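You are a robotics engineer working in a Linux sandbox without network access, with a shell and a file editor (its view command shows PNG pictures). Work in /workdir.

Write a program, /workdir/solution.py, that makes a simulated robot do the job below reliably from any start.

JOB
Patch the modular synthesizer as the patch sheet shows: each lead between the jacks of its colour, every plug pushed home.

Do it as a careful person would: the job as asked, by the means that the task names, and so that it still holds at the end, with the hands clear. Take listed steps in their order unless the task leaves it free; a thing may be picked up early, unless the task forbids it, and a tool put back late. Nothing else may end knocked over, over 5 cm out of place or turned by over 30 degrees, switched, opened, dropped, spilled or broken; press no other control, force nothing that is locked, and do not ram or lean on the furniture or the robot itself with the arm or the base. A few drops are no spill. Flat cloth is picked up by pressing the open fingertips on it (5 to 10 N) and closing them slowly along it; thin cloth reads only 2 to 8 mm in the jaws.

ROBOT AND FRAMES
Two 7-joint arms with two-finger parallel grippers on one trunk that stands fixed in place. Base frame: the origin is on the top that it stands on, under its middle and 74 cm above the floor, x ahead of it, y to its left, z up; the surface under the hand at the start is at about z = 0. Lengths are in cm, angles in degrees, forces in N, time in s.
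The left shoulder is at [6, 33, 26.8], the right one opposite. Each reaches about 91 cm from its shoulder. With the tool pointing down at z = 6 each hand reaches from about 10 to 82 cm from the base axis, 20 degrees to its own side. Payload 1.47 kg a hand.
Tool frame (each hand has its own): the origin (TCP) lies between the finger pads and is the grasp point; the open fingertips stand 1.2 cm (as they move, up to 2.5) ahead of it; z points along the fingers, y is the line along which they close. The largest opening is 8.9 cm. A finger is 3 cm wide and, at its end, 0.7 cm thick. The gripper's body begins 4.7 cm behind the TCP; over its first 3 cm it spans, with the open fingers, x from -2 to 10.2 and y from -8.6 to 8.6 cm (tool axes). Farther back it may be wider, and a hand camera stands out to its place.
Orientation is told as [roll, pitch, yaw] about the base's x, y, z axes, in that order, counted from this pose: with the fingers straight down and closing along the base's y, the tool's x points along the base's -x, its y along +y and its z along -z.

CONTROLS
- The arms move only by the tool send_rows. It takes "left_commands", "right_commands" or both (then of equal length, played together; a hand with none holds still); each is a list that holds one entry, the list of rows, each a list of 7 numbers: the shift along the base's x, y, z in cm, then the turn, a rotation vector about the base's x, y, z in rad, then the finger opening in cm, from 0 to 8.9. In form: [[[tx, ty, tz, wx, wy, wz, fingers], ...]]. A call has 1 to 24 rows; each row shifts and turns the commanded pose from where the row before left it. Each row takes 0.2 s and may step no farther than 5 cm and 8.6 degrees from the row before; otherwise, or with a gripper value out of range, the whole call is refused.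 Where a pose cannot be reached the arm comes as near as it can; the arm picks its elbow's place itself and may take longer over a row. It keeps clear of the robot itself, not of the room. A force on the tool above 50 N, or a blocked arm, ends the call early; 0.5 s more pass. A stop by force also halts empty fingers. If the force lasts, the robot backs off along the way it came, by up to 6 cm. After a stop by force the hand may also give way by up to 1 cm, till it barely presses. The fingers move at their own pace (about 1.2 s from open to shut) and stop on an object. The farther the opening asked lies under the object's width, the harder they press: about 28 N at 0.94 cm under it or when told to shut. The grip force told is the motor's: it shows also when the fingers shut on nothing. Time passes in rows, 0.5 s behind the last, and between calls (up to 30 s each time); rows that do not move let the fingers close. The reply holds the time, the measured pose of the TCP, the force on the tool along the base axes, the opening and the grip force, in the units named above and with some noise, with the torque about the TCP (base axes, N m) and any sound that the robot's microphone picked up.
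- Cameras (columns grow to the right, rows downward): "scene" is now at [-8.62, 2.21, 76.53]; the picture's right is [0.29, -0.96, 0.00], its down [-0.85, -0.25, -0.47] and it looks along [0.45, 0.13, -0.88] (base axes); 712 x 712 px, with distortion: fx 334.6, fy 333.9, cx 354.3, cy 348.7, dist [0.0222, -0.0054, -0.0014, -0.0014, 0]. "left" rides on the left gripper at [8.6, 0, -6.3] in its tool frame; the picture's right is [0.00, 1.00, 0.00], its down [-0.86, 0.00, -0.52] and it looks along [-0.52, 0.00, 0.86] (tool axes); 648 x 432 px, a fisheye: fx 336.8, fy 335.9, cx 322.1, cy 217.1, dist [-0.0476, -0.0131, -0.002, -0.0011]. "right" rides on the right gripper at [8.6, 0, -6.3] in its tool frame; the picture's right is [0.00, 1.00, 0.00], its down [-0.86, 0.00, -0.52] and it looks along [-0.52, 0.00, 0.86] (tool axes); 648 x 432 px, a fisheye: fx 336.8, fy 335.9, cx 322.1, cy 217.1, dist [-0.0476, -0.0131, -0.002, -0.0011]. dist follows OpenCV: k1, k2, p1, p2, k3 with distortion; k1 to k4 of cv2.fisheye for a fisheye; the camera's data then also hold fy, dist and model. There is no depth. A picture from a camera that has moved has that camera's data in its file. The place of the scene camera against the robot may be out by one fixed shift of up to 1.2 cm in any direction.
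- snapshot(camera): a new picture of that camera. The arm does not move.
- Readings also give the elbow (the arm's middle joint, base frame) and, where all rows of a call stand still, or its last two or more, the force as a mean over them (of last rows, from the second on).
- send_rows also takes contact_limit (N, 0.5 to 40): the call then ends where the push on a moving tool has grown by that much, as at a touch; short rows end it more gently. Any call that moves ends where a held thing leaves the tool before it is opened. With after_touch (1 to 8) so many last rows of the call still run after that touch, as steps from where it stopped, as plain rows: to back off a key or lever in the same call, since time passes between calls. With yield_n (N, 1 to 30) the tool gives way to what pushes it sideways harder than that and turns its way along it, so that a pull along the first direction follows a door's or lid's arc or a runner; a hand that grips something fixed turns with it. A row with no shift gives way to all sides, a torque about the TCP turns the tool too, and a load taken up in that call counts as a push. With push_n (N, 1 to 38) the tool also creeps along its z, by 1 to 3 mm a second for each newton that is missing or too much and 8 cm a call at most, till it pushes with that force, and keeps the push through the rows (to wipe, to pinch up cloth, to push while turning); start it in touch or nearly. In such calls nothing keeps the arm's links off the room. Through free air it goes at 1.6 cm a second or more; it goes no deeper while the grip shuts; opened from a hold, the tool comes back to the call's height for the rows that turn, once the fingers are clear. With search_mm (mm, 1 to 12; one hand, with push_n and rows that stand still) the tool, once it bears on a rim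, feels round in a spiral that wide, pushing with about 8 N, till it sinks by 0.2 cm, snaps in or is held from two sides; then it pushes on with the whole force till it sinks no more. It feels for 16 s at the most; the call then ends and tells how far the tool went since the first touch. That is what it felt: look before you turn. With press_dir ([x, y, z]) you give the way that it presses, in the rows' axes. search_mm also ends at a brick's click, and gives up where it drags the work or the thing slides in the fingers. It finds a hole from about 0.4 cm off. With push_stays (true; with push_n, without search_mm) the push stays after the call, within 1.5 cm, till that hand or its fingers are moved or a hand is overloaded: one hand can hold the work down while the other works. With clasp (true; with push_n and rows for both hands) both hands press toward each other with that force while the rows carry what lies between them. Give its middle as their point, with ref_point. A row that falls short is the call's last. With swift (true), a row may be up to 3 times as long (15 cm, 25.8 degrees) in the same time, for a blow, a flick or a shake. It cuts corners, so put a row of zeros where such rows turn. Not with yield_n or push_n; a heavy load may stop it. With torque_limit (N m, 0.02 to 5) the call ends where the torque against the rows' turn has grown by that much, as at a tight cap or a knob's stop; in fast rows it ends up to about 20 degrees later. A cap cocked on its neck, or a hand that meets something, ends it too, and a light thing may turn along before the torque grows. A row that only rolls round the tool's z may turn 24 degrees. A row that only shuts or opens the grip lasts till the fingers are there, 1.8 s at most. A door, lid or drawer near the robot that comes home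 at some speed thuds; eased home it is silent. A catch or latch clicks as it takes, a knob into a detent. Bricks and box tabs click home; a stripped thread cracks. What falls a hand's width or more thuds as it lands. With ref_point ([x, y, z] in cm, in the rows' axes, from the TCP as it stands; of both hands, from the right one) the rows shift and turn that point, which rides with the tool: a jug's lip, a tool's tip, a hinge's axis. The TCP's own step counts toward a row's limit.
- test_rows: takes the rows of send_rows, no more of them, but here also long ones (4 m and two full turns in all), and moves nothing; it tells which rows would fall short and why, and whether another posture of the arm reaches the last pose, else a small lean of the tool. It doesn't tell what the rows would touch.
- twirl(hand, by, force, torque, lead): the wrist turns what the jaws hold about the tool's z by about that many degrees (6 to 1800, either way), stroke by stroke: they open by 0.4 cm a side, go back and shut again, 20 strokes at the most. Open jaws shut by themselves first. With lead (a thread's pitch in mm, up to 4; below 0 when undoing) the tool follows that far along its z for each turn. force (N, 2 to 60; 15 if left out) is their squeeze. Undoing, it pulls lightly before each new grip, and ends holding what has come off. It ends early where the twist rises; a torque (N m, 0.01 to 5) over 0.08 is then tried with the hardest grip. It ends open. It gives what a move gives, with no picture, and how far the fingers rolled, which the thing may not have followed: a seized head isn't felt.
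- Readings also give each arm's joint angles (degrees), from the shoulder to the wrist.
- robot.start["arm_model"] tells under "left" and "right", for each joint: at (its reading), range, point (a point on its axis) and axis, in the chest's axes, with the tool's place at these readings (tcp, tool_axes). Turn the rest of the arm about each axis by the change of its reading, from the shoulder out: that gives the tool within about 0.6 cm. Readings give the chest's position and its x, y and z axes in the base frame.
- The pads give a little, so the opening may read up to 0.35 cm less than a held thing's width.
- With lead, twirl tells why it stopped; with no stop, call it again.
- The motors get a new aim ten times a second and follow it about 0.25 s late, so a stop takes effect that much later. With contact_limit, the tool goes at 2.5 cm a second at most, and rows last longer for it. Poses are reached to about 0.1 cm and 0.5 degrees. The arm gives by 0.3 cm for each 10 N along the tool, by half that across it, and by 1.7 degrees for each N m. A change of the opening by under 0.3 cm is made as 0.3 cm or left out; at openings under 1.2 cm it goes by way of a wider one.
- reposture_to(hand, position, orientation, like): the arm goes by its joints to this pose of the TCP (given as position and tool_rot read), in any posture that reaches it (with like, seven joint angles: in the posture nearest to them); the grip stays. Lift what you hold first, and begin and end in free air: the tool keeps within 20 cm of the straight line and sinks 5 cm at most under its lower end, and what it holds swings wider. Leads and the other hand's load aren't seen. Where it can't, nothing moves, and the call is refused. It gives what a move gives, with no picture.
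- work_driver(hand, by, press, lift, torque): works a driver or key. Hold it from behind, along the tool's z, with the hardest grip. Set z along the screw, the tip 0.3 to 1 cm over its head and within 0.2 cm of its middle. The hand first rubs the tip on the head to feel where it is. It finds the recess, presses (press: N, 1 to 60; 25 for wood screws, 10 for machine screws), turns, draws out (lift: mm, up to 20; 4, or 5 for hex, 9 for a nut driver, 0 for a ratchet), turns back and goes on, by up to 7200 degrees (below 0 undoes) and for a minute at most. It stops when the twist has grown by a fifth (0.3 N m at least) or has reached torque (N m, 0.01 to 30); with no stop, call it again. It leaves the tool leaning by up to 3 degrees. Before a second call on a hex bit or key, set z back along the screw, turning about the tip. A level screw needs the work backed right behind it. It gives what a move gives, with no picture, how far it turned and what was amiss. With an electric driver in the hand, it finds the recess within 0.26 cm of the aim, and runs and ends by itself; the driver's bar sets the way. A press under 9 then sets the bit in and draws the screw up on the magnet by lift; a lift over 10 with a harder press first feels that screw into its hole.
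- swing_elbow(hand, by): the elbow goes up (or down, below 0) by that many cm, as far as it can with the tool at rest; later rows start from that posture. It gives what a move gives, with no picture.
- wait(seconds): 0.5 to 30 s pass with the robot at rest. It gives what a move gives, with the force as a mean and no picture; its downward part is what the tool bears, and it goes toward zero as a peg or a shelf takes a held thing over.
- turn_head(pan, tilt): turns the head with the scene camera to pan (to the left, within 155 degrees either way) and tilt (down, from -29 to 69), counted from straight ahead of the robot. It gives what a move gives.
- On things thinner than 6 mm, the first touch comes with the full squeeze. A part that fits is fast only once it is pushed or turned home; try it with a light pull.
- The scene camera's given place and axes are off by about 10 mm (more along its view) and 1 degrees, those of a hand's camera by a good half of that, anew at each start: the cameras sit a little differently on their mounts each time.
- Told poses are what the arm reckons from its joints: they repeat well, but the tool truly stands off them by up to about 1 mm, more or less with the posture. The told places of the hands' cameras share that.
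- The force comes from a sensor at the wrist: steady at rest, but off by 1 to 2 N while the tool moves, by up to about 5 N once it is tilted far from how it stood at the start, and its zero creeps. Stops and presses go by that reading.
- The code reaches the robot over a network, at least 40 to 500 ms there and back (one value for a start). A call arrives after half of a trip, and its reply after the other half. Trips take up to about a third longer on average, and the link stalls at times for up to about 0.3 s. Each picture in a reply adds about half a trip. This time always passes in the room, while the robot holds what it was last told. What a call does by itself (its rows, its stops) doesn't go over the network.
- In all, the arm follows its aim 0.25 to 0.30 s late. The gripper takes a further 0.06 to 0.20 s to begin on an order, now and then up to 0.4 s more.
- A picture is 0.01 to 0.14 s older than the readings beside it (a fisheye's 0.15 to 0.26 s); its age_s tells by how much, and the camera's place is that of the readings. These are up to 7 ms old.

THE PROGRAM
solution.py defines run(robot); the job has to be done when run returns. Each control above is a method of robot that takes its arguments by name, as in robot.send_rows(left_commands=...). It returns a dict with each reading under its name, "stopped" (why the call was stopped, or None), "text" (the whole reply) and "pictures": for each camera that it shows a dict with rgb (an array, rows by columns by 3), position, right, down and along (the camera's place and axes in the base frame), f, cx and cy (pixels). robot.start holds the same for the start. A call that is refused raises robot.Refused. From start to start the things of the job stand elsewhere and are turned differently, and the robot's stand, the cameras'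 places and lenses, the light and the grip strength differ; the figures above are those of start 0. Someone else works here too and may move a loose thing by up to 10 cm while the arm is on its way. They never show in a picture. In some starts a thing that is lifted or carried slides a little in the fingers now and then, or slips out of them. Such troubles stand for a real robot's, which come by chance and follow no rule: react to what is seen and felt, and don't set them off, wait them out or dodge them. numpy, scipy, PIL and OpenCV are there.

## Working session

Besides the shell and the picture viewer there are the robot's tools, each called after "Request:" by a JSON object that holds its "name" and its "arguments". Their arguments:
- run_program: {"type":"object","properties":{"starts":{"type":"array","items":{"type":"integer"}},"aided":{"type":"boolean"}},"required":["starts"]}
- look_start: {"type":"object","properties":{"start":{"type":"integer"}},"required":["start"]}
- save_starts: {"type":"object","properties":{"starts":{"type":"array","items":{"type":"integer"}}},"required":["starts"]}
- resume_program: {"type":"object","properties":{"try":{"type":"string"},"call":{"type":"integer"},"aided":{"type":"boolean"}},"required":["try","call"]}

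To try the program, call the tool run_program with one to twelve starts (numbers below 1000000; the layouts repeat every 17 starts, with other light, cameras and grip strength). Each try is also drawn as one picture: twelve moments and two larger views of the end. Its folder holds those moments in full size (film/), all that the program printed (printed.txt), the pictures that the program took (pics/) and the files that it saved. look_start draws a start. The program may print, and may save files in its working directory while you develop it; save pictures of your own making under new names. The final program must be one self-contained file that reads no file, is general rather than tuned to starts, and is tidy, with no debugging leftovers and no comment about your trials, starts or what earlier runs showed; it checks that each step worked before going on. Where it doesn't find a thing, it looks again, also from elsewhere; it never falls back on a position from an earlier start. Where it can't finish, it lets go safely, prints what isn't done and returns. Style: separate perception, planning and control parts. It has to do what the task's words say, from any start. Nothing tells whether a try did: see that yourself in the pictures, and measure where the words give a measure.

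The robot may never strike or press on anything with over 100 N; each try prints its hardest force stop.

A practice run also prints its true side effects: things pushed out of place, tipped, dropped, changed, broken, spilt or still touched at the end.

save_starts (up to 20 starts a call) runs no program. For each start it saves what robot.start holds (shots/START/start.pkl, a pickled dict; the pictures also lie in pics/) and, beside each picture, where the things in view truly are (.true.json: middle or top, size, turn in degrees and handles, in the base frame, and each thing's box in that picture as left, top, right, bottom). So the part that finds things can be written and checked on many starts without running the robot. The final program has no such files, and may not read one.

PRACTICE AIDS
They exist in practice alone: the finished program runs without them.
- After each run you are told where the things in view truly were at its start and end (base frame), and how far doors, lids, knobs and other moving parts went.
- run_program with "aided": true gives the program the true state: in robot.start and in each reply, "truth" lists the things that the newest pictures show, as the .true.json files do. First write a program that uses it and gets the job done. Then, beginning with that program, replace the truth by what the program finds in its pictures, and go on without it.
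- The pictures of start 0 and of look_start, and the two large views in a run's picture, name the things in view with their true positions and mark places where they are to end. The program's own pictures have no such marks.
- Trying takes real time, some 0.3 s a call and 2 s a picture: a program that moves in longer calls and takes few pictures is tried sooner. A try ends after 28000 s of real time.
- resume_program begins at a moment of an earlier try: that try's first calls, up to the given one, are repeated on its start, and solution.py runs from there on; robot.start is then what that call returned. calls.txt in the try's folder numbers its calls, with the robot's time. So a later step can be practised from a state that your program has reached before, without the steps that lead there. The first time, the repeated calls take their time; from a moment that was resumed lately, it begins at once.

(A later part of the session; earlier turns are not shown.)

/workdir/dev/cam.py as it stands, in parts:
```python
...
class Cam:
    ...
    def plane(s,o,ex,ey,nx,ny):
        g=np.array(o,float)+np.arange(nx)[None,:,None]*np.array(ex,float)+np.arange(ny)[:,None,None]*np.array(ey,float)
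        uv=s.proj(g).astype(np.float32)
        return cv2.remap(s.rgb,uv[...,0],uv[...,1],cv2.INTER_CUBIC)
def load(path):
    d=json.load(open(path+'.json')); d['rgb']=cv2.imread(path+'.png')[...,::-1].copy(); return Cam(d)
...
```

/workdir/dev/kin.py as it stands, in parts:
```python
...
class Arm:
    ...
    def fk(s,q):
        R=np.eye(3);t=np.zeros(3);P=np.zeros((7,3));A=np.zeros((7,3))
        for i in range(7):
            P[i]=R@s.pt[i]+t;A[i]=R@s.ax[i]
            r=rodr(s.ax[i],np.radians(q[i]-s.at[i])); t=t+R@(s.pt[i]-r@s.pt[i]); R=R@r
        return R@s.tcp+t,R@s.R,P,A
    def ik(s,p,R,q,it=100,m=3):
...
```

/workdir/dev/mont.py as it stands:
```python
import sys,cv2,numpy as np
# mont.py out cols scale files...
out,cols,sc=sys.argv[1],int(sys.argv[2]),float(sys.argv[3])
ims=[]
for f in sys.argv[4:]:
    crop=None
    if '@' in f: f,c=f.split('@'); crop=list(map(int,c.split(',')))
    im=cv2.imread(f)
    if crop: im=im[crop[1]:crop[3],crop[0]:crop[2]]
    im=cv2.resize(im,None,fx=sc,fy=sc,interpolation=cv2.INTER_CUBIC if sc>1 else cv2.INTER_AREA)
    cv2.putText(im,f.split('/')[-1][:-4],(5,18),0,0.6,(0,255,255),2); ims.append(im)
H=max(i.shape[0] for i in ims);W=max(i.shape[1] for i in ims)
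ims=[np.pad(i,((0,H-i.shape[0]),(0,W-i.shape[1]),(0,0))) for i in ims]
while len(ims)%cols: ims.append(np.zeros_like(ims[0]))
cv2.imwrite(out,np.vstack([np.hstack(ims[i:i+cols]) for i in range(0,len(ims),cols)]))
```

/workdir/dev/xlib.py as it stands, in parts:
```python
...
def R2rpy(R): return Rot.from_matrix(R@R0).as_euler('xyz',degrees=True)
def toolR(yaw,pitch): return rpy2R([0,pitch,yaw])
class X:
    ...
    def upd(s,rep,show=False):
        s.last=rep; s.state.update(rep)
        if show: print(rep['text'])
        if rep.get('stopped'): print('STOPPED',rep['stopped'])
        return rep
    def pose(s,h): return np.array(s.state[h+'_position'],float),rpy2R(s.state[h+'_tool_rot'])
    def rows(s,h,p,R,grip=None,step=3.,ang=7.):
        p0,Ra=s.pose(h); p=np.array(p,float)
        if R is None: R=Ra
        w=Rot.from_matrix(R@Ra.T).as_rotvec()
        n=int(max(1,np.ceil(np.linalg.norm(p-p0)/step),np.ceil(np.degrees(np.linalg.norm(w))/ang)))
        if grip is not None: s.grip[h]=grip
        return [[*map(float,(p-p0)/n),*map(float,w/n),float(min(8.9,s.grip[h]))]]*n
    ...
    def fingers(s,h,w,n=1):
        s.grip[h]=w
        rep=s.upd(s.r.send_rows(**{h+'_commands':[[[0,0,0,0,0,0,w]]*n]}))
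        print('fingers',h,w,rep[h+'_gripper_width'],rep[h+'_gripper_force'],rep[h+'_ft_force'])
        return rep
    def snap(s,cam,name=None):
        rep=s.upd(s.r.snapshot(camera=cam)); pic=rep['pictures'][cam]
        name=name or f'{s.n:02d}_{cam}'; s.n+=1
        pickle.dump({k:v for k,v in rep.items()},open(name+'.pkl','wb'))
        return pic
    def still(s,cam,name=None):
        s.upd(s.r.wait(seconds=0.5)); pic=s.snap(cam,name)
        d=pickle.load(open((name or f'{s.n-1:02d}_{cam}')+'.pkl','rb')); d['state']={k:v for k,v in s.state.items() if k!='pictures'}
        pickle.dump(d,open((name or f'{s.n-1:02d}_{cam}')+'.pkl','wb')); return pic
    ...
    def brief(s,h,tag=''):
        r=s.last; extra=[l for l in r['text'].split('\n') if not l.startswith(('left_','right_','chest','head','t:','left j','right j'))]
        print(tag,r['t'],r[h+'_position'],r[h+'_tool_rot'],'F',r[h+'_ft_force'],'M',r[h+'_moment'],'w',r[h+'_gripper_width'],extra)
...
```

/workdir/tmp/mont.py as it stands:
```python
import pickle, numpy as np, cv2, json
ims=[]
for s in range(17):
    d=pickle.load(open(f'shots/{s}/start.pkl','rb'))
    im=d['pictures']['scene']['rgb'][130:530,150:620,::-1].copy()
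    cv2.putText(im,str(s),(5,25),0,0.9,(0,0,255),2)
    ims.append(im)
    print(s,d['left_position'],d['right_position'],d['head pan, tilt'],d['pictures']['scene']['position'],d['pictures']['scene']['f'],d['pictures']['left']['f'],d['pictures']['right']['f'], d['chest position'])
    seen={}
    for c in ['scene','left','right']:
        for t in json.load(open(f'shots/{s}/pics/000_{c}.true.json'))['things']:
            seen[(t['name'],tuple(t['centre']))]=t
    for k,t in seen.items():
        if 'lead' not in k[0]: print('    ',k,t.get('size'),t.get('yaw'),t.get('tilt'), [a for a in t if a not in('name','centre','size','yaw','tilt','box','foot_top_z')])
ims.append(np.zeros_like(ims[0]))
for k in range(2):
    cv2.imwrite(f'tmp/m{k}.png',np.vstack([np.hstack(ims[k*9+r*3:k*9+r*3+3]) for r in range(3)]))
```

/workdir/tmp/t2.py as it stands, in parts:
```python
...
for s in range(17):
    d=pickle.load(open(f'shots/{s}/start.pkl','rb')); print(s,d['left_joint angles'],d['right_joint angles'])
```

View /workdir/tmp/a.png

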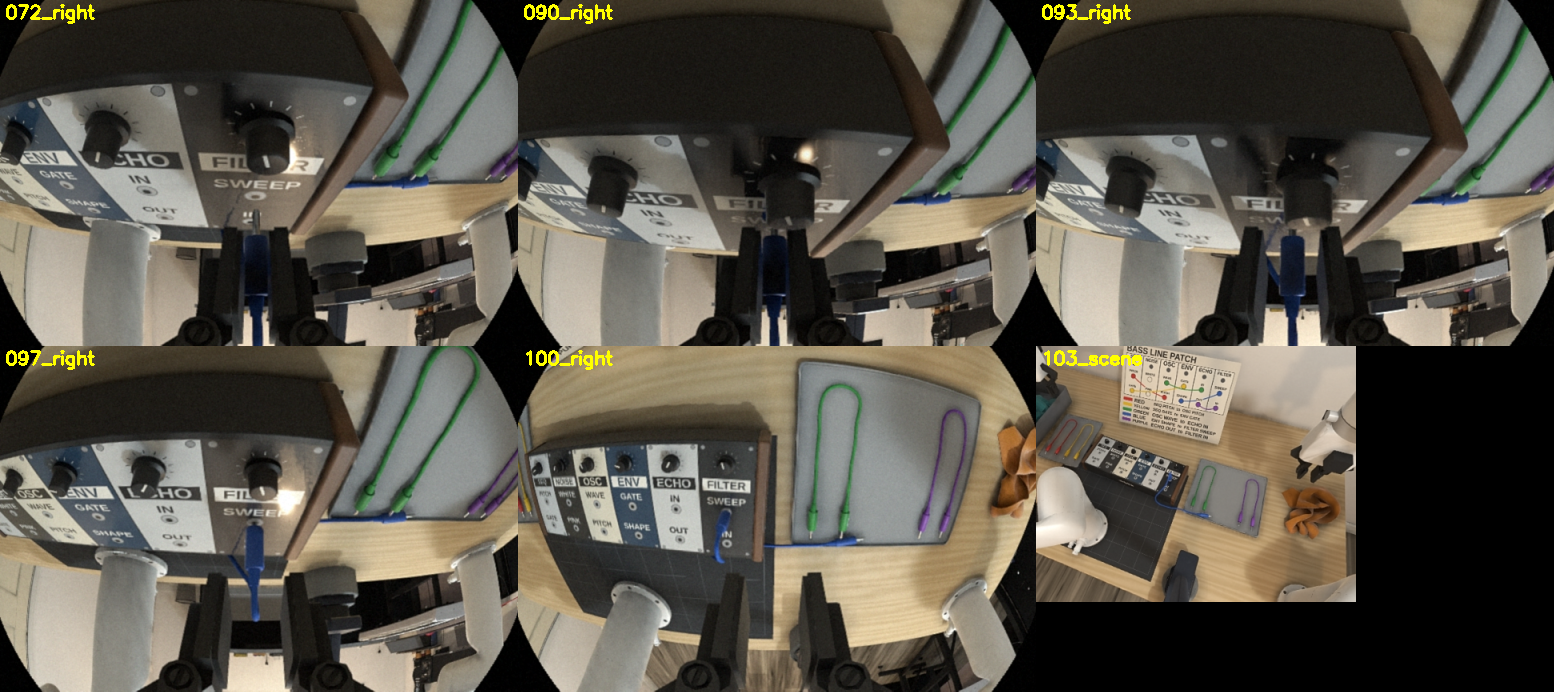

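View /workdir/tmp/b.png

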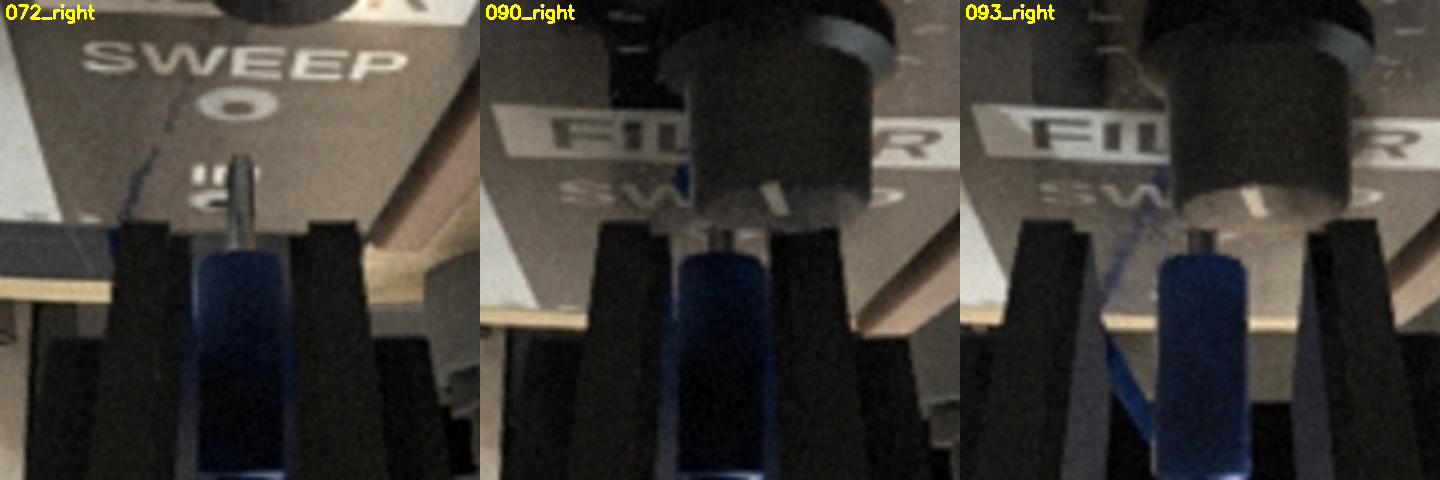

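```bash
cd /workdir; python3 - <<'E'
import pickle,glob,numpy as np
for f in sorted(glob.glob('runs/006_start3/0*_right.pkl')):
    d=pickle.load(open(f,'rb')); s=d['state']
    print(f[-12:],s['t'],s['right_position'],s['right_tool_rot'],s['right_ft_force'],s['right_moment'],s['right_joint angles'],d['pictures']['right']['position'],[ (t['centre'],t['foot_top_z']) for t in d['truth'] if t['name']=='blue plug'])
E
cat runs/006_start3/calls.txt | tail -32 | tr '\n' ';'
```

```text
00_right.pkl 77.8 [31.29, 13.13, 10.33] [-0.3, -29.9, -178.9] [-0.1, -0.1, -0.6] [0.04, 0.01, 0.04] [55.0, 33.1, -4.3, 93.0, 25.7, 75.8, 38.8] [41.9  13.23 11.56] [([22.7, -1.4, 1.1], [0.3, 1.8]), ([29.2, 13.1, 8.5], [5.9, 11.0])]
01_right.pkl 95.6 [31.32, 13.2, 8.61] [-0.2, -30.5, -178.6] [-1.5, -1.4, 12.7] [-0.09, 0.38, 0.11] [54.6, 35.2, -3.8, 92.6, 26.1, 74.8, 37.8] [41.93 13.36  9.68] [([22.7, -1.5, 1.1], [0.3, 1.8]), ([29.2, 13.1, 6.8], [4.2, 9.4])]
02_right.pkl 98.7 [31.32, 13.19, 8.61] [-0.3, -30.6, -178.6] [0.2, 0.2, -0.2] [-0.01, 0.04, 0.07] [54.5, 35.2, -3.7, 92.6, 26.2, 74.7, 37.7] [41.93 13.34  9.67] [([22.7, -1.5, 1.1], [0.3, 1.8]), ([29.1, 13.1, 6.8], [4.2, 9.3])]
03_right.pkl 101.6 [34.34, 13.16, 13.0] [0.0, -30.0, -178.8] [-0.2, 0.2, -0.5] [-0.01, 0.0, 0.07] [52.4, 35.3, -4.4, 84.7, 24.2, 82.5, 39.2] [44.93 13.28 14.22] [([22.7, -1.5, 1.1], [0.3, 1.8]), ([29.1, 13.1, 6.8], [4.2, 9.3])]
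04_right.pkl 104.9 [34.38, 8.2, 23.79] [-0.2, 0.0, -178.9] [0.1, 0.0, -0.5] [0.01, 0.01, 0.0] [62.6, 5.3, -7.5, 109.0, 0.9, 65.5, 53.6] [42.96  8.26 30.15] [([22.7, -1.5, 1.1], [0.3, 1.8]), ([29.1, 13.1, 6.8], [4.2, 9.3])]
53 73.2 s wait;54 73.4 s snapshot;55 73.7 s snapshot;56 75.1 s wait;57 76.6 s send_rows;58 77.8 s wait;59 78.0 s snapshot;60 79.5 s send_rows;61 80.8 s send_rows;62 82.2 s send_rows;63 83.5 s send_rows;64 84.9 s send_rows;65 86.2 s send_rows;66 87.6 s send_rows;67 89.0 s send_rows;68 90.3 s send_rows;69 91.7 s send_rows;70 93.0 s send_rows;71 94.4 s send_rows;72 95.6 s wait;73 95.8 s snapshot;74 97.5 s send_rows;75 98.7 s wait;76 98.9 s snapshot;77 100.4 s send_rows;78 101.6 s wait;79 101.8 s snapshot;80 103.7 s send_rows;81 104.9 s wait;82 105.1 s snapshot;83 108.2 s send_rows;84 108.4 s snapshot;
```

```bash
cd /workdir; cat > tmp/t6.py <<'E'
import sys; sys.path.insert(0,'dev')
from kin import *; from xlib import *
np.set_printoptions(precision=1,suppress=True,linewidth=150)
st=pickle.load(open('shots/3/start.pkl','rb'))
L=Arm(st,'left');Rr=Arm(st,'right')
def track(a,q,poses):
    for p,R in poses:
        p0,R0_,_,_=a.fk(q); w=Rot.from_matrix(R@R0_.T).as_rotvec()
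        for t in np.linspace(0,1,21)[1:]:
            q,ok=a.ik(p0+t*(np.array(p)-p0),Rot.from_rotvec(w*t).as_matrix()@R0_,q,m=0)
        print(p,R2rpy(R),q,ok,a.fk(q)[2][3])
    return q
print('emulate run 5')
track(Rr,Rr.at,[(p,toolR(y,t)) for p,y,t in [([30,24,26],0,20),([31,22,14],0,30),([33,14,14],-45,0),([30,18,14],-90,0),([30,18,14],-135,-20),([28,18,14],-180,-30),([28,14,12],-180,0),([28,22,14],-225,0),([28,10,25],-110,0),([28,-8.5,15],0,0),([27.5,-8.5,11],0,60),([27.5,-8.5,3],0,60)]])
print('left')
track(L,L.at,[(p,toolR(y,t)) for p,y,t in [([35,30,30],90,0),([35,30,30],179,0),([30,20,25],-135,-30),([26,12,18],-90,-32),([26,4,15],-90,-32),([28,19,9],180,-30),([28,41,9],180,-30),([35,45,30],90,0),([30,58,10],0,60),([30,58,3],0,60)]])
track(L,np.array([-70.5, -14.6, -2.0, 125.8, -0.5, 68.8, 107.8]),[(p,toolR(y,t)) for p,y,t in [([30,58,20],0,30),([30,58,3],0,60),([30,58,25],0,0),([35,45,30],-90,0),([35,30,35],-179,0),([28,41,9],180,-30),([18,36,9],180,-30)]])
E
python3 tmp/t6.py
```

```text
emulate run 5
[30, 24, 26] [ 0. 20.  0.] [  53.3   42.    13.5   53.     9.    94.7 -115.9] True [ 19.  -13.5  45.2]
[31, 22, 14] [ 0. 30.  0.] [  47.    46.4   14.8   67.    14.8   84.  -124.8] True [ 21.8 -14.   43.3]
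[33, 14, 14] [  0.   0. -45.] [ 59.8  18.9   0.4 107.6  -0.2  53.5 -74.8] True [ 13.2 -20.5  52.8]
[30, 18, 14] [  0.   0. -90.] [ 68.8  22.8  -4.6 101.9   2.2  55.4 -26.7] True [ 12.2 -18.   51.8]
[30, 18, 14] [   0.  -20. -135.] [68.9 39.8 -9.9 73.7 11.5 86.5 12.5] True [ 15.  -12.1  46. ]
[28, 18, 14] [   0.  -30. -180.] [ 66.1  34.8 -12.7  85.   31.5  81.6  43.9] True [ 15.5 -14.3  47.9]
[28, 14, 12] [   0.    0. -180.] [ 83.9  17.6 -20.2 114.4   7.9  49.2  59.3] True [  9.2 -19.7  53.2]
[28, 22, 14] [  0.   0. 135.] [ 88.6  30.4 -25.1  93.4  14.4  59.4 104.1] True [  8.7 -14.1  49.6]
[28, 10, 25] [   0.    0. -110.] [ 79.5   1.8 -16.8 111.3   0.6  67.   -7.5] True [  8.6 -27.4  55.9]
[28, -8.5, 15] [0. 0. 0.] [  79.8  -24.8  -31.5  151.3  -16.3   51.3 -119. ] True [  7.2 -41.6  55.3]
[27.5, -8.5, 11] [ 0. 60.  0.] [  67.4   33.3  -42.6  113.2   37.4  105.3 -175. ] True [ 16.7 -16.5  49.2]
[27.5, -8.5, 3] [ 0. 60.  0.] [  52.9   39.2  -24.9  112.8   36.2   93.7 -175. ] True [ 21.2 -16.6  46.5]
left
[35, 30, 30] [ 0.  0. 90.] [ 31.3 -39.8 -18.5 137.4 -11.9  81.1 -71.3] True [-5.9 42.2 52.5]
[35, 30, 30] [  0.   0. 179.] [  9.  -37.3  -2.3 137.7  -1.4  79.5   6.4] True [-7.4 35.4 53.3]
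[30, 20, 25] [  -0.  -30. -135.] [  5.3 -27.1   2.1 140.1  24.2  86.9  46.4] True [-2.7 33.6 55.3]
[26, 12, 18] [ -0. -32. -90.] [  8.4 -51.6  20.  168.9  54.3  60.   84.4] True [-13.9  34.1  48.9]
[26, 4, 15] [ -0. -32. -90.] [ 13.6 -34.4  35.3 162.9  69.8  42.8  85. ] True [-7.4 33.1 53.4]
[28, 19, 9] [  0. -30. 180.] [  3.5  -3.9  19.8 145.9  13.7  66.5  14.2] True [ 8.8 31.1 56.4]
[28, 41, 9] [  0. -30. 180.] [-15.   -7.1   1.2 149.4  -7.2  67.1  -9.2] True [ 7.6 33.3 56.5]
[35, 45, 30] [ 0.  0. 90.] [  -0.6  -34.3  -16.7  134.5   -9.5   78.8 -102.7] True [-6.4 34.4 53.8]
[30, 58, 10] [ 0. 60.  0.] [ -76.9   49.8   59.3  105.4  -46.6  116.6 -175. ] True [15.9 55.5 43.6]
[30, 58, 3] [ 0. 60.  0.] [ -73.7   57.7   53.9  104.3  -51.3  111.6 -172.1] True [17.5 57.2 39.8]
[30, 58, 20] [ 0. 30.  0.] [-58.7  -2.4  23.6 124.3 -16.   83.4 150.1] True [ 9.6 35.  56.3]
[30, 58, 3] [ 0. 60.  0.] [-46.6  41.3  19.9 107.1 -33.6  94.9 172.7] True [23.1 48.5 45.6]
[30, 58, 25] [0. 0. 0.] [-61.8 -25.7  13.6 137.2   6.3  67.9 128.1] True [ 3.3 25.3 55.4]
[35, 45, 30] [  0.   0. -90.] [-35.5 -33.2  10.  134.6   5.6  78.2  61.8] True [-3.  25.5 54.1]
[35, 30, 35] [   0.    0. -179.] [ -6.8 -36.7   8.6 128.8   5.1  87.6   1. ] True [-7.2 30.7 53.4]
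[28, 41, 9] [  0. -30. 180.] [-14.2  -7.1   0.5 149.4  -7.3  67.1  -9.1] True [ 7.6 33.4 56.5]
[18, 36, 9] [  0. -30. 180.] [-10.2 -31.1   3.2 169.4  -2.4  71.4  -6.5] True [-4.4 30.8 54.6]
```

```bash
cd /workdir; cat >> dev/xlib.py <<'E'
    def path(s,step=4.,ang=8.,**ways):
        """ways: hand -> list of (p,R); equal lengths"""
        hs=list(ways); cur={h:s.pose(h) for h in hs}; rows={h:[] for h in hs}
        for k in range(len(ways[hs[0]])):
            d={}
            for h in hs:
                p,R=ways[h][k]; d[h]=(np.array(p,float)-cur[h][0],Rot.from_matrix(R@cur[h][1].T).as_rotvec()); cur[h]=(np.array(p,float),R)
            n=int(max(1,*[np.ceil(np.linalg.norm(v[0])/step) for v in d.values()],*[np.ceil(np.degrees(np.linalg.norm(v[1]))/ang) for v in d.values()]))
            for h in hs: rows[h]+=[[*map(float,d[h][0]/n),*map(float,d[h][1]/n),float(min(8.9,s.grip[h]))]]*n
        for i in range(0,len(rows[hs[0]]),24):
            rep=s.upd(s.r.send_rows(**{h+'_commands':[rows[h][i:i+24]] for h in hs}))
            if rep['stopped']: break
        for h in hs: s.brief(h,'path '+h); print('   q',rep[h+'_joint angles'])
    def ends(s,col):
        T=s.last.get('truth',[]); L=[t for t in T if t['name']==col+' patch lead']
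        out=[]
        for t in T:
            if t['name']==col+' plug':
                c=np.array(t['centre']); d=None
                if L:
                    e=np.array(L[0]['corners']); e=e[np.linalg.norm(e-c,axis=1).argmin()]; d=np.round((c-e)/np.linalg.norm(c-e),2)
                out.append((c,d,t['yaw'],t['tilt']))
        return out
E
cat > dev/e5.py <<'E'
def run(robot):
    x=X(robot); col='purple'
    R=toolR(0,60); A=np.array([-1.5,0,2.4]); p=np.array([25.6+0.6,-12.5,0.5])-R@A
    x.grip['right']=2.5; x.grip['left']=3.2
    x.path(left=[([35,30,30],toolR(90,0)),([35,30,30],toolR(179,0)),([30,22,24],toolR(-110,-32))],right=[([33,-8,25],toolR(0,20)),(p+[0,0,8],R),(p+[0,0,0.17],R)])
    x.fingers('right',0)
    x.path(right=[(p+[0,0,10],R),([30,-10,28],toolR(-30,10)),([32,-6,33],toolR(-110,0)),([34,-2,33],toolR(-200,0))])
    for i in range(4):
        x.snap('left'); print(x.ends(col)); x.upd(robot.wait(seconds=0.5)); print(x.last['t'])
    x.snap('scene'); x.snap('right')
    c,d,_,_=min(x.ends(col),key=lambda e:e[0][2])
    RB=toolR(-110,-32); G=np.array([-0.9,0,2.0]); g=c+[0,0,0.85]
    back=np.array([np.cos(np.radians(70)),np.sin(np.radians(70)),0])
    x.path(left=[(g-RB@G+back*6+[0,0,3],RB)]); x.still('left'); print(x.ends(col))
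    x.path(left=[(g-RB@G+back*4,RB),(g-RB@G,RB)],step=2); x.still('left'); print(x.ends(col))
    x.fingers('left',0); x.still('left'); print(x.ends(col))
    x.snap('scene')
E
cat dev/xlib.py dev/e5.py > solution.py
```

```text
(no output)
```

Request:
{"name": "run_program", "arguments": {"starts": [3], "aided": true}}

```text
start 3: the program ran to its end; ended at 36 s after 25 calls; force stops 1, the hardest at 50 N; side effects: synth purple lead a is still touched; synth purple lead b is still touched; picture: runs/007_start3/film.png
truly, at the start (base frame, cm): red patch lead middle [37.7, 60.9, 0.8]; red plug middle [27.8, 62.5, 1.1], turned -87.0 degrees; red plug middle [28.0, 58.5, 1.1], turned -87.0 degrees; yellow patch lead middle [38.0, 52.9, 0.8]; yellow plug middle [28.2, 54.5, 1.1], turned -87.0 degrees; yellow plug middle [28.4, 50.5, 1.1], turned -87.0 degrees; green patch lead middle [35.4, 1.5, 0.8]; green plug middle [25.7, 3.5, 1.1], turned -90.0 degrees; green plug middle [25.6, -0.5, 1.1], turned -90.0 degrees; blue patch lead middle [35.4, -6.5, 0.8]; blue plug middle [25.6, -4.5, 1.1], turned -90.0 degrees; blue plug middle [25.6, -8.5, 1.1], turned -90.0 degrees; purple patch lead middle [35.4, -14.5, 0.8]; purple plug middle [25.6, -12.5, 1.1], turned -90.0 degrees; purple plug middle [25.6, -16.5, 1.1], turned -90.0 degrees; modular synthesizer middle [30.8, 26.9, 3.3], turned -93.0 degrees
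truly, at the end (base frame, cm): red patch lead middle [37.7, 60.9, 0.8]; yellow patch lead middle [38.0, 52.9, 0.8]; yellow plug middle [28.2, 54.5, 1.1], turned -87.0 degrees; yellow plug middle [28.4, 50.5, 1.1], turned -87.0 degrees; green patch lead middle [35.4, 1.5, 0.8]; green plug middle [25.7, 3.5, 1.1], turned -90.0 degrees; green plug middle [25.6, -0.5, 1.1], turned -90.0 degrees; blue patch lead middle [35.4, -6.5, 0.8]; blue plug middle [25.6, -4.5, 1.1], turned -90.0 degrees; blue plug middle [25.6, -8.5, 1.1], turned -90.0 degrees; purple patch lead middle [29.3, -1.0, 20.8]; purple plug middle [33.2, -1.8, 30.3], turned 71.0 degrees; purple plug middle [29.7, -0.7, 3.7], turned -144.0 degrees; wide lead tray middle [33.0, -6.5, 0.5], turned -90.0 degrees; modular synthesizer middle [30.8, 26.7, 3.3], turned -94.0 degrees; orange polishing cloth middle [36.1, -33.5, 1.7], its own corners [[29.6, -27.3, 0.1], [27.1, -34.9, 0.6], [44.2, -35.6, 0.1], [40.6, -24.4, 0.1]], 26% lying open
path left 8.3 [30.1, 22.08, 23.98] [-0.3, -31.9, -109.7] F [0.0, 0.2, 0.0] M [-0.02, 0.02, 0.0] w 3.2 []
   q [-1.7, -36.4, 0.2, 149.9, 29.9, 80.9, 60.0]
path right 8.3 [27.47, -12.45, 3.15] [0.1, 59.8, 0.3] F [0.3, 0.0, -0.5] M [0.04, 0.07, 0.1] w 2.46 []
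   q [29.9, 33.3, -4.1, 118.4, 23.7, 86.6, -169.7]
fingers right 0 1.13 27.1 [0.3, 0.1, -0.4]
path right 18.2 [34.05, -2.07, 32.98] [0.2, 0.1, 159.8] F [0.4, 0.0, -0.7] M [0.0, 0.06, 0.0] w 1.13 []
   q [4.2, -15.6, 37.9, 112.6, 9.5, 80.0, 59.6]
[(array([33.2, -1.8, 30.3]), array([ 0.46, -0.17, -0.87]), 71.0, 31), (array([28.8, -3.3,  3.8]), array([ 0.  , -0.17, -0.99]), -146.0, 9)]
19.7
[(array([33.2, -1.8, 30.3]), array([ 0.47, -0.17, -0.86]), 71.0, 31), (array([29.4, -0.9,  3.7]), array([ 0.09,  0.03, -1.  ]), -144.0, 3)]
21.3
[(array([33.2, -1.8, 30.3]), array([ 0.47, -0.17, -0.86]), 71.0, 31), (array([29.4, -0.6,  3.7]), array([ 0.09,  0.05, -0.99]), -144.0, 3)]
22.8
[(array([33.2, -1.8, 30.3]), array([ 0.47, -0.17, -0.86]), 71.0, 31), (array([29.4, -0.6,  3.7]), array([ 0.09,  0.05, -0.99]), -144.0, 3)]
24.4
path left 27.0 [31.99, 6.73, 8.74] [0.0, -31.9, -109.9] F [0.3, 0.1, 0.0] M [-0.01, 0.03, -0.02] w 3.2 []
   q [13.4, -5.3, 19.5, 152.0, 56.8, 40.3, 56.0]
[(array([33.2, -1.8, 30.3]), array([ 0.47, -0.17, -0.86]), 71.0, 31), (array([29.4, -0.6,  3.7]), array([ 0.09,  0.05, -0.99]), -144.0, 3)]
STOPPED stopped in row 4 (left hand): the force on the tool passed its limit at 50 N (the readings are from after the stop); the commanded pose is now the measured one
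path left 30.5 [30.21, 1.21, 5.98] [-0.2, -31.3, -109.8] F [0.3, 0.0, -0.3] M [-0.03, 0.06, -0.03] w 3.2 ['stops so far: 1, the hardest at 50 N', 'stopped in row 4 (left hand): the force on the tool passed its limit at 50 N (the readings are from after the stop); the commanded pose is now the measured one']
   q [19.4, 3.7, 25.0, 148.6, 63.9, 30.1, 57.2]
[(array([33.2, -1.8, 30.3]), array([ 0.47, -0.17, -0.86]), 71.0, 31), (array([29.4, -0.6,  3.7]), array([ 0.09,  0.05, -0.99]), -144.0, 3)]
fingers left 0 1.13 27.0 [0.0, 0.0, -0.3]
[(array([33.2, -1.8, 30.3]), array([ 0.47, -0.17, -0.86]), 71.0, 31), (array([29.7, -0.7,  3.7]), array([ 0.1 ,  0.04, -0.99]), -144.0, 3)]
```

```bash
cd /workdir; d=$(ls -d runs/*|tail -1); head -c 1800 $d/printed.txt; ls $d/pics/*.png | xargs -n1 basename | tr '\n' ' '
```

```text
path left 8.3 [30.1, 22.08, 23.98] [-0.3, -31.9, -109.7] F [0.0, 0.2, 0.0] M [-0.02, 0.02, 0.0] w 3.2 []
   q [-1.7, -36.4, 0.2, 149.9, 29.9, 80.9, 60.0]
path right 8.3 [27.47, -12.45, 3.15] [0.1, 59.8, 0.3] F [0.3, 0.0, -0.5] M [0.04, 0.07, 0.1] w 2.46 []
   q [29.9, 33.3, -4.1, 118.4, 23.7, 86.6, -169.7]
fingers right 0 1.13 27.1 [0.3, 0.1, -0.4]
path right 18.2 [34.05, -2.07, 32.98] [0.2, 0.1, 159.8] F [0.4, 0.0, -0.7] M [0.0, 0.06, 0.0] w 1.13 []
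   q [4.2, -15.6, 37.9, 112.6, 9.5, 80.0, 59.6]
[(array([33.2, -1.8, 30.3]), array([ 0.46, -0.17, -0.87]), 71.0, 31), (array([28.8, -3.3,  3.8]), array([ 0.  , -0.17, -0.99]), -146.0, 9)]
19.7
[(array([33.2, -1.8, 30.3]), array([ 0.47, -0.17, -0.86]), 71.0, 31), (array([29.4, -0.9,  3.7]), array([ 0.09,  0.03, -1.  ]), -144.0, 3)]
21.3
[(array([33.2, -1.8, 30.3]), array([ 0.47, -0.17, -0.86]), 71.0, 31), (array([29.4, -0.6,  3.7]), array([ 0.09,  0.05, -0.99]), -144.0, 3)]
22.8
[(array([33.2, -1.8, 30.3]), array([ 0.47, -0.17, -0.86]), 71.0, 31), (array([29.4, -0.6,  3.7]), array([ 0.09,  0.05, -0.99]), -144.0, 3)]
24.4
path left 27.0 [31.99, 6.73, 8.74] [0.0, -31.9, -109.9] F [0.3, 0.1, 0.0] M [-0.01, 0.03, -0.02] w 3.2 []
   q [13.4, -5.3, 19.5, 152.0, 56.8, 40.3, 56.0]
[(array([33.2, -1.8, 30.3]), array([ 0.47, -0.17, -0.86]), 71.0, 31), (array([29.4, -0.6,  3.7]), array([ 0.09,  0.05, -0.99]), -144.0, 3)]
STOPPED stopped in row 4 (left hand): the force on the tool passed its limit at 50 N (the readings are from after the stop); the commanded pose is now the measured one
path left 30.5 [30.21, 1.21, 5.98] [-0.2, -31.3, -109.8] F [0.3, 0.0, -0.3] M [-0.03, 0.06, -0.03] w 3.2 ['stops so far: 1, the hardest at 50 N', 'stopped in row 4 (left hand): the force on the tool passed its limit at 50 N (the readings are from after t000_left.png 000_right.png 000_scene.png 008_left.png 010_left.png 013_left.png 015_left.png 017_scene.png 018_right.png 021_left.png 025_left.png 028_left.png 029_scene.png 
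```

```bash
cd /workdir; P=runs/007_start3/pics; python3 dev/mont.py tmp/a.png 3 0.8 $P/015_left.png $P/017_scene.png@200,150,600,560 $P/018_right.png $P/021_left.png $P/028_left.png $P/029_scene.png@200,150,600,560
```

```text
(no output)
```

View /workdir/tmp/a.png

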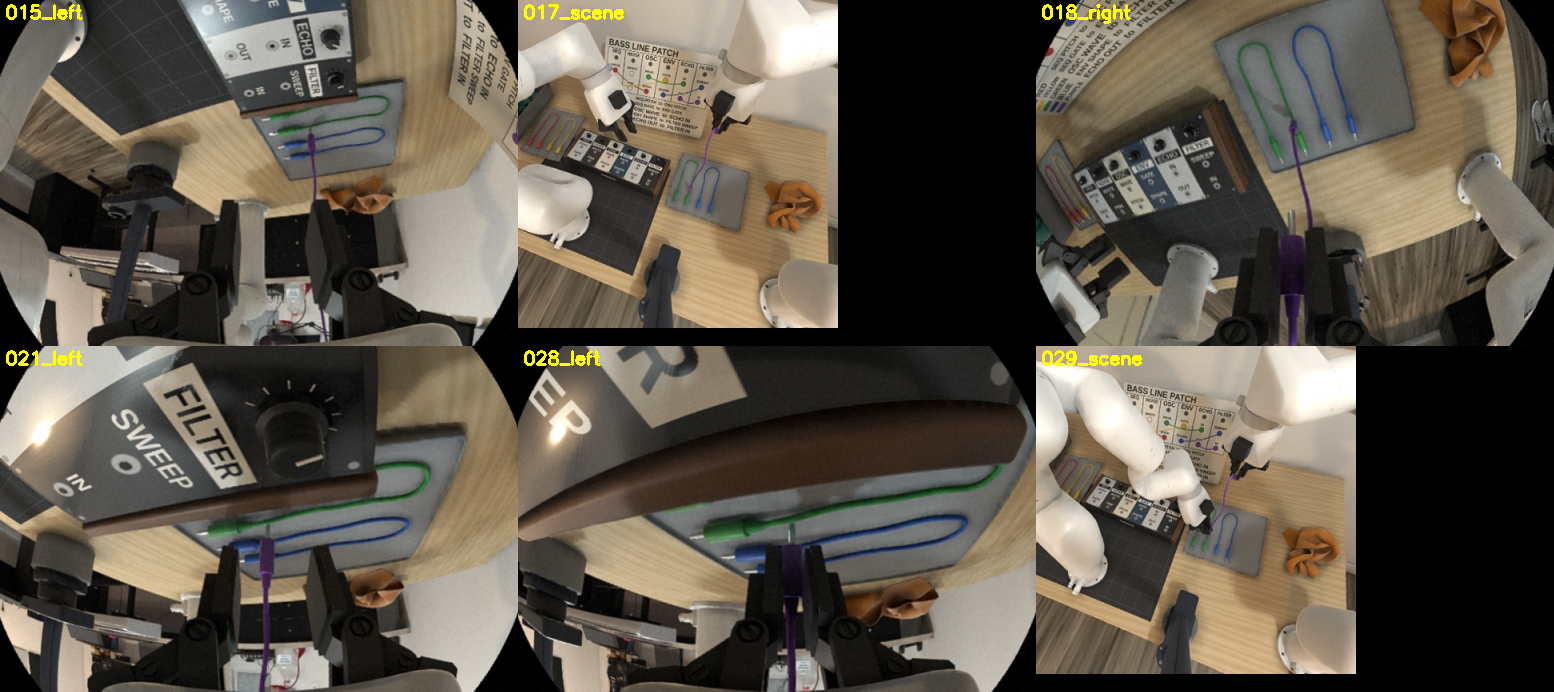

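Request:
{"name": "save_starts", "arguments": {"starts": [17,18,19,20,21,22,23,24,25,26,27,28,29,30,31,32,33,37,42,43]}}

```text
shots/17: start.pkl, pics/000_scene.true.json, pics/000_right.true.json, pics/000_left.true.json
shots/18: start.pkl, pics/000_scene.true.json, pics/000_right.true.json, pics/000_left.true.json
shots/19: start.pkl, pics/000_scene.true.json, pics/000_right.true.json, pics/000_left.true.json
shots/20: start.pkl, pics/000_scene.true.json, pics/000_right.true.json, pics/000_left.true.json
shots/21: start.pkl, pics/000_scene.true.json, pics/000_right.true.json, pics/000_left.true.json
shots/22: start.pkl, pics/000_scene.true.json, pics/000_right.true.json, pics/000_left.true.json
shots/23: start.pkl, pics/000_scene.true.json, pics/000_right.true.json, pics/000_left.true.json
shots/24: start.pkl, pics/000_scene.true.json, pics/000_right.true.json, pics/000_left.true.json
shots/25: start.pkl, pics/000_scene.true.json, pics/000_right.true.json, pics/000_left.true.json
shots/26: start.pkl, pics/000_scene.true.json, pics/000_right.true.json, pics/000_left.true.json
shots/27: start.pkl, pics/000_scene.true.json, pics/000_right.true.json, pics/000_left.true.json
shots/28: start.pkl, pics/000_scene.true.json, pics/000_right.true.json, pics/000_left.true.json
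shots/29: start.pkl, pics/000_scene.true.json, pics/000_right.true.json, pics/000_left.true.json
shots/30: start.pkl, pics/000_scene.true.json, pics/000_right.true.json, pics/000_left.true.json
shots/31: start.pkl, pics/000_scene.true.json, pics/000_right.true.json, pics/000_left.true.json
shots/32: start.pkl, pics/000_scene.true.json, pics/000_right.true.json, pics/000_left.true.json
shots/33: start.pkl, pics/000_scene.true.json, pics/000_right.true.json, pics/000_left.true.json
shots/37: start.pkl, pics/000_scene.true.json, pics/000_right.true.json, pics/000_left.true.json
shots/42: start.pkl, pics/000_scene.true.json, pics/000_right.true.json, pics/000_left.true.json
shots/43: start.pkl, pics/000_scene.true.json, pics/000_right.true.json, pics/000_left.true.json
```

```bash
cd /workdir; cat > tmp/t7.py <<'E'
import sys,glob,os; sys.path.insert(0,'dev')
from cam import *
np.set_printoptions(precision=0,suppress=True,linewidth=170)
rows={}
for s in sorted(map(int,os.listdir('shots'))):
    d=pickle.load(open(f'shots/{s}/start.pkl','rb'))
    for cam in('left','right','scene'):
        c=Cam(d['pictures'][cam]); hsv=cv2.cvtColor(c.rgb.astype(np.float32)/255,cv2.COLOR_RGB2HSV)
        for t in json.load(open(f'shots/{s}/pics/000_{cam}.true.json'))['things']:
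            if t['name'].endswith('plug') and 'box' in t:
                l,tp,r,b=t['box']
                if l<8 or tp<8 or r>c.rgb.shape[1]-8 or b>c.rgb.shape[0]-8: continue
                col=t['name'].split()[0]; H={'red':0,'yellow':48,'green':130,'blue':220,'purple':285}[col]
                w=hsv[tp-5:b+5,l-5:r+5].reshape(-1,3); dh=(w[:,0]-H+180)%360-180
                sc=w[:,1]*w[:,2]*(np.abs(dh)<(40 if col not in('red','yellow') else 22)); k=np.argsort(-sc)[:12]
                if sc[k].mean()>0.1: rows.setdefault((col,cam=='scene'),[]).append([H+np.median(dh[k]),100*np.median(w[k,1]),100*np.median(w[k,2])])
for k,v in sorted(rows.items()): v=np.array(v); print(k,len(v),'H',np.percentile(v[:,0],[0,5,50,95,100]),'S',np.percentile(v[:,1],[0,5,50,95,100]),'V',np.percentile(v[:,2],[0,5,50,95,100]))
ims=[]
for s in [0,1,2,4,5,6,7,10,11,12,13,15,16,17,18,19,21,22,23,24]:
    im=pickle.load(open(f'shots/{s}/start.pkl','rb'))['pictures']['left']['rgb']; im=cv2.resize(im[60:400,:510],None,fx=.6,fy=.6,interpolation=cv2.INTER_AREA); cv2.putText(im,str(s),(5,20),0,.7,(255,0,0),2); ims.append(im)
cv2.imwrite('tmp/a.png',np.vstack([np.hstack(ims[i:i+5]) for i in range(0,20,5)])[...,::-1])
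E
python3 tmp/t7.py
```

```text
('blue', False) 9 H [221. 221. 222. 222. 222.] S [56. 56. 58. 63. 64.] V [45. 45. 53. 57. 58.]
('blue', True) 74 H [220. 220. 221. 223. 223.] S [56. 58. 63. 69. 70.] V [36. 44. 55. 67. 75.]
('green', False) 8 H [119. 120. 126. 133. 133.] S [44. 44. 48. 51. 52.] V [36. 38. 45. 50. 50.]
('green', True) 74 H [115. 121. 128. 135. 137.] S [43. 44. 49. 54. 56.] V [36. 39. 45. 56. 60.]
('purple', False) 9 H [268. 268. 274. 293. 293.] S [43. 43. 48. 50. 50.] V [34. 34. 46. 52. 52.]
('purple', True) 74 H [264. 267. 280. 292. 295.] S [43. 45. 49. 55. 57.] V [27. 32. 46. 58. 66.]
('red', False) 67 H [1. 1. 4. 5. 5.] S [62. 65. 73. 77. 79.] V [43. 45. 55. 64. 69.]
('red', True) 25 H [1. 2. 4. 6. 7.] S [53. 57. 69. 74. 75.] V [36. 39. 44. 51. 55.]
('yellow', False) 65 H [33. 41. 43. 48. 50.] S [52. 78. 82. 86. 88.] V [34. 51. 59. 71. 73.]
('yellow', True) 14 H [39. 40. 43. 48. 48.] S [67. 68. 73. 78. 79.] V [48. 50. 59. 70. 73.]
```

View /workdir/tmp/a.png

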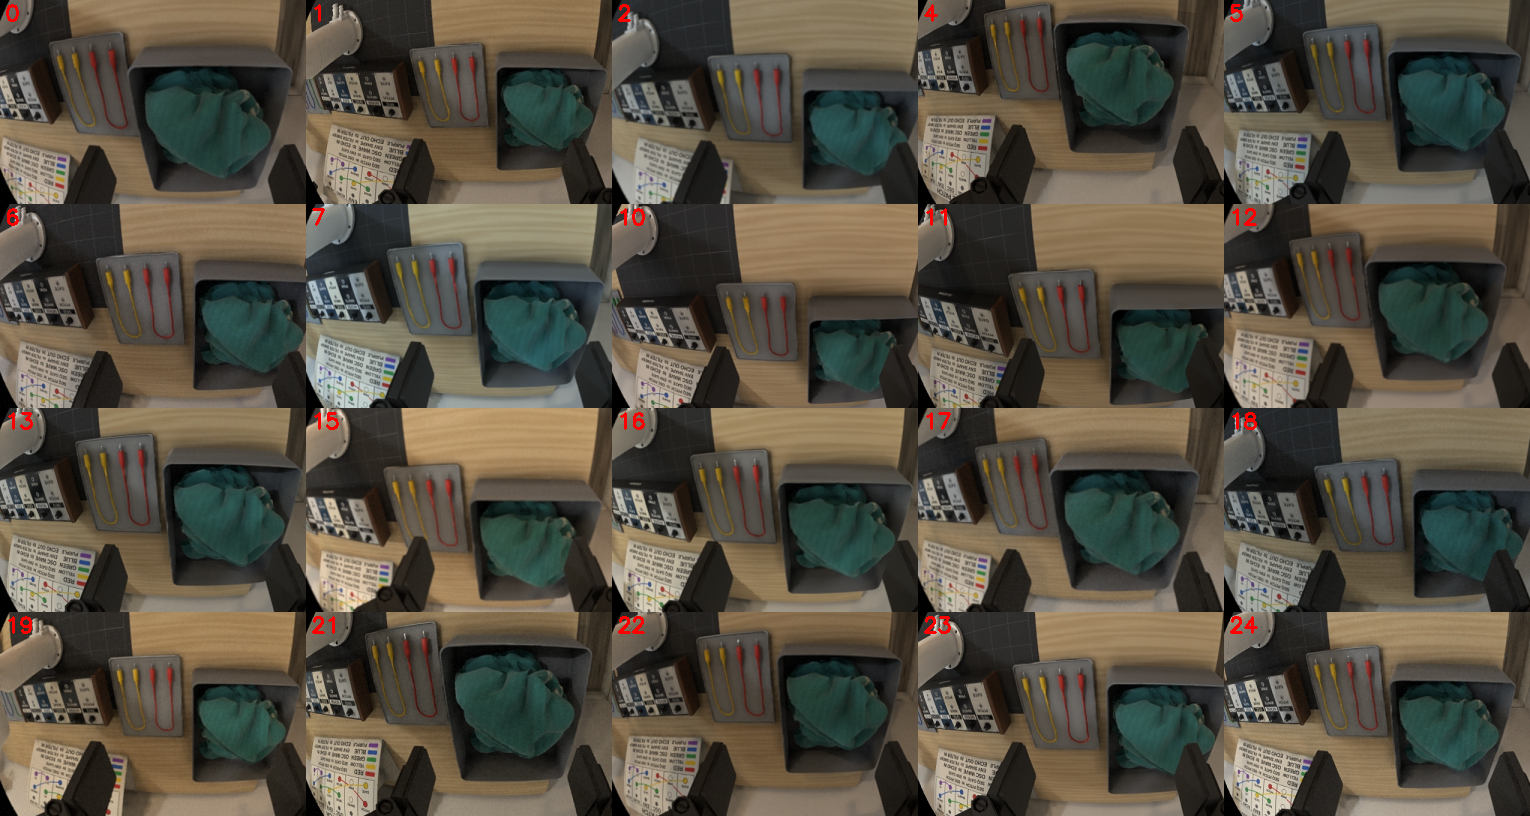

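```bash
cd /workdir; cat > tmp/t8.py <<'E'
import sys,glob,os; sys.path.insert(0,'dev')
from cam import *
from scipy.spatial.transform import Rotation as Rot
ims=[]
for s,cam,c,yaw in[(1,'scene',(50.4,27.6),-6),(18,'scene',(50.4,27.6),-6),(1,'right',(50.4,27.6),-6),(15,'right',(57.1,20.0),3)]:
    k=Cam(pickle.load(open(f'shots/{s}/start.pkl','rb'))['pictures'][cam]); R=Rot.from_euler('z',yaw,degrees=True).as_matrix()
    L=np.radians(27); up=R@[np.sin(L),0,np.cos(L)]; rt=R@[0,-1,0]; o=np.array([*c,0])+R@[-9.65,0,0]
    S=15; im=k.plane(o-rt*24+up*32,rt/S,-up/S,48*S,34*S).copy()
    for u in range(0,48,2):
        cv2.putText(im,str(u-24),(u*S-8,12),0,.35,(255,0,0))
        for v in range(0,34,2): cv2.circle(im,(u*S,v*S),1,(255,0,0),-1)
    for v in range(0,34,2): cv2.putText(im,str(32-v),(2,v*S+4),0,.35,(255,0,0))
    ims.append(im)
cv2.imwrite('tmp/a.png',np.vstack([np.hstack(ims[:2]),np.hstack(ims[2:])])[...,::-1])
ims=[]
for s,cam,z in[(0,'left',0),(0,'left',12),(12,'scene',0)]:
    k=Cam(pickle.load(open(f'shots/{s}/start.pkl','rb'))['pictures'][cam]); S=5
    im=k.plane([80,100 if cam=='left' else 60,z],[0,-1/S,0],[-1/S,0,0],(70 if cam=='left' else 120)*S,90*S).copy()
    for u in range(0,120,10):
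        cv2.putText(im,str((100 if cam=='left' else 60)-u),(u*S-8,12),0,.35,(255,0,0))
        for v in range(0,90,10): cv2.circle(im,(u*S,v*S),1,(255,0,0),-1); cv2.putText(im,str(80-v),(2,v*S+4),0,.35,(255,0,0))
    ims.append(im)
cv2.imwrite('tmp/b.png',np.hstack(ims)[...,::-1])
E
python3 tmp/t8.py
```

```text
(no output)
```

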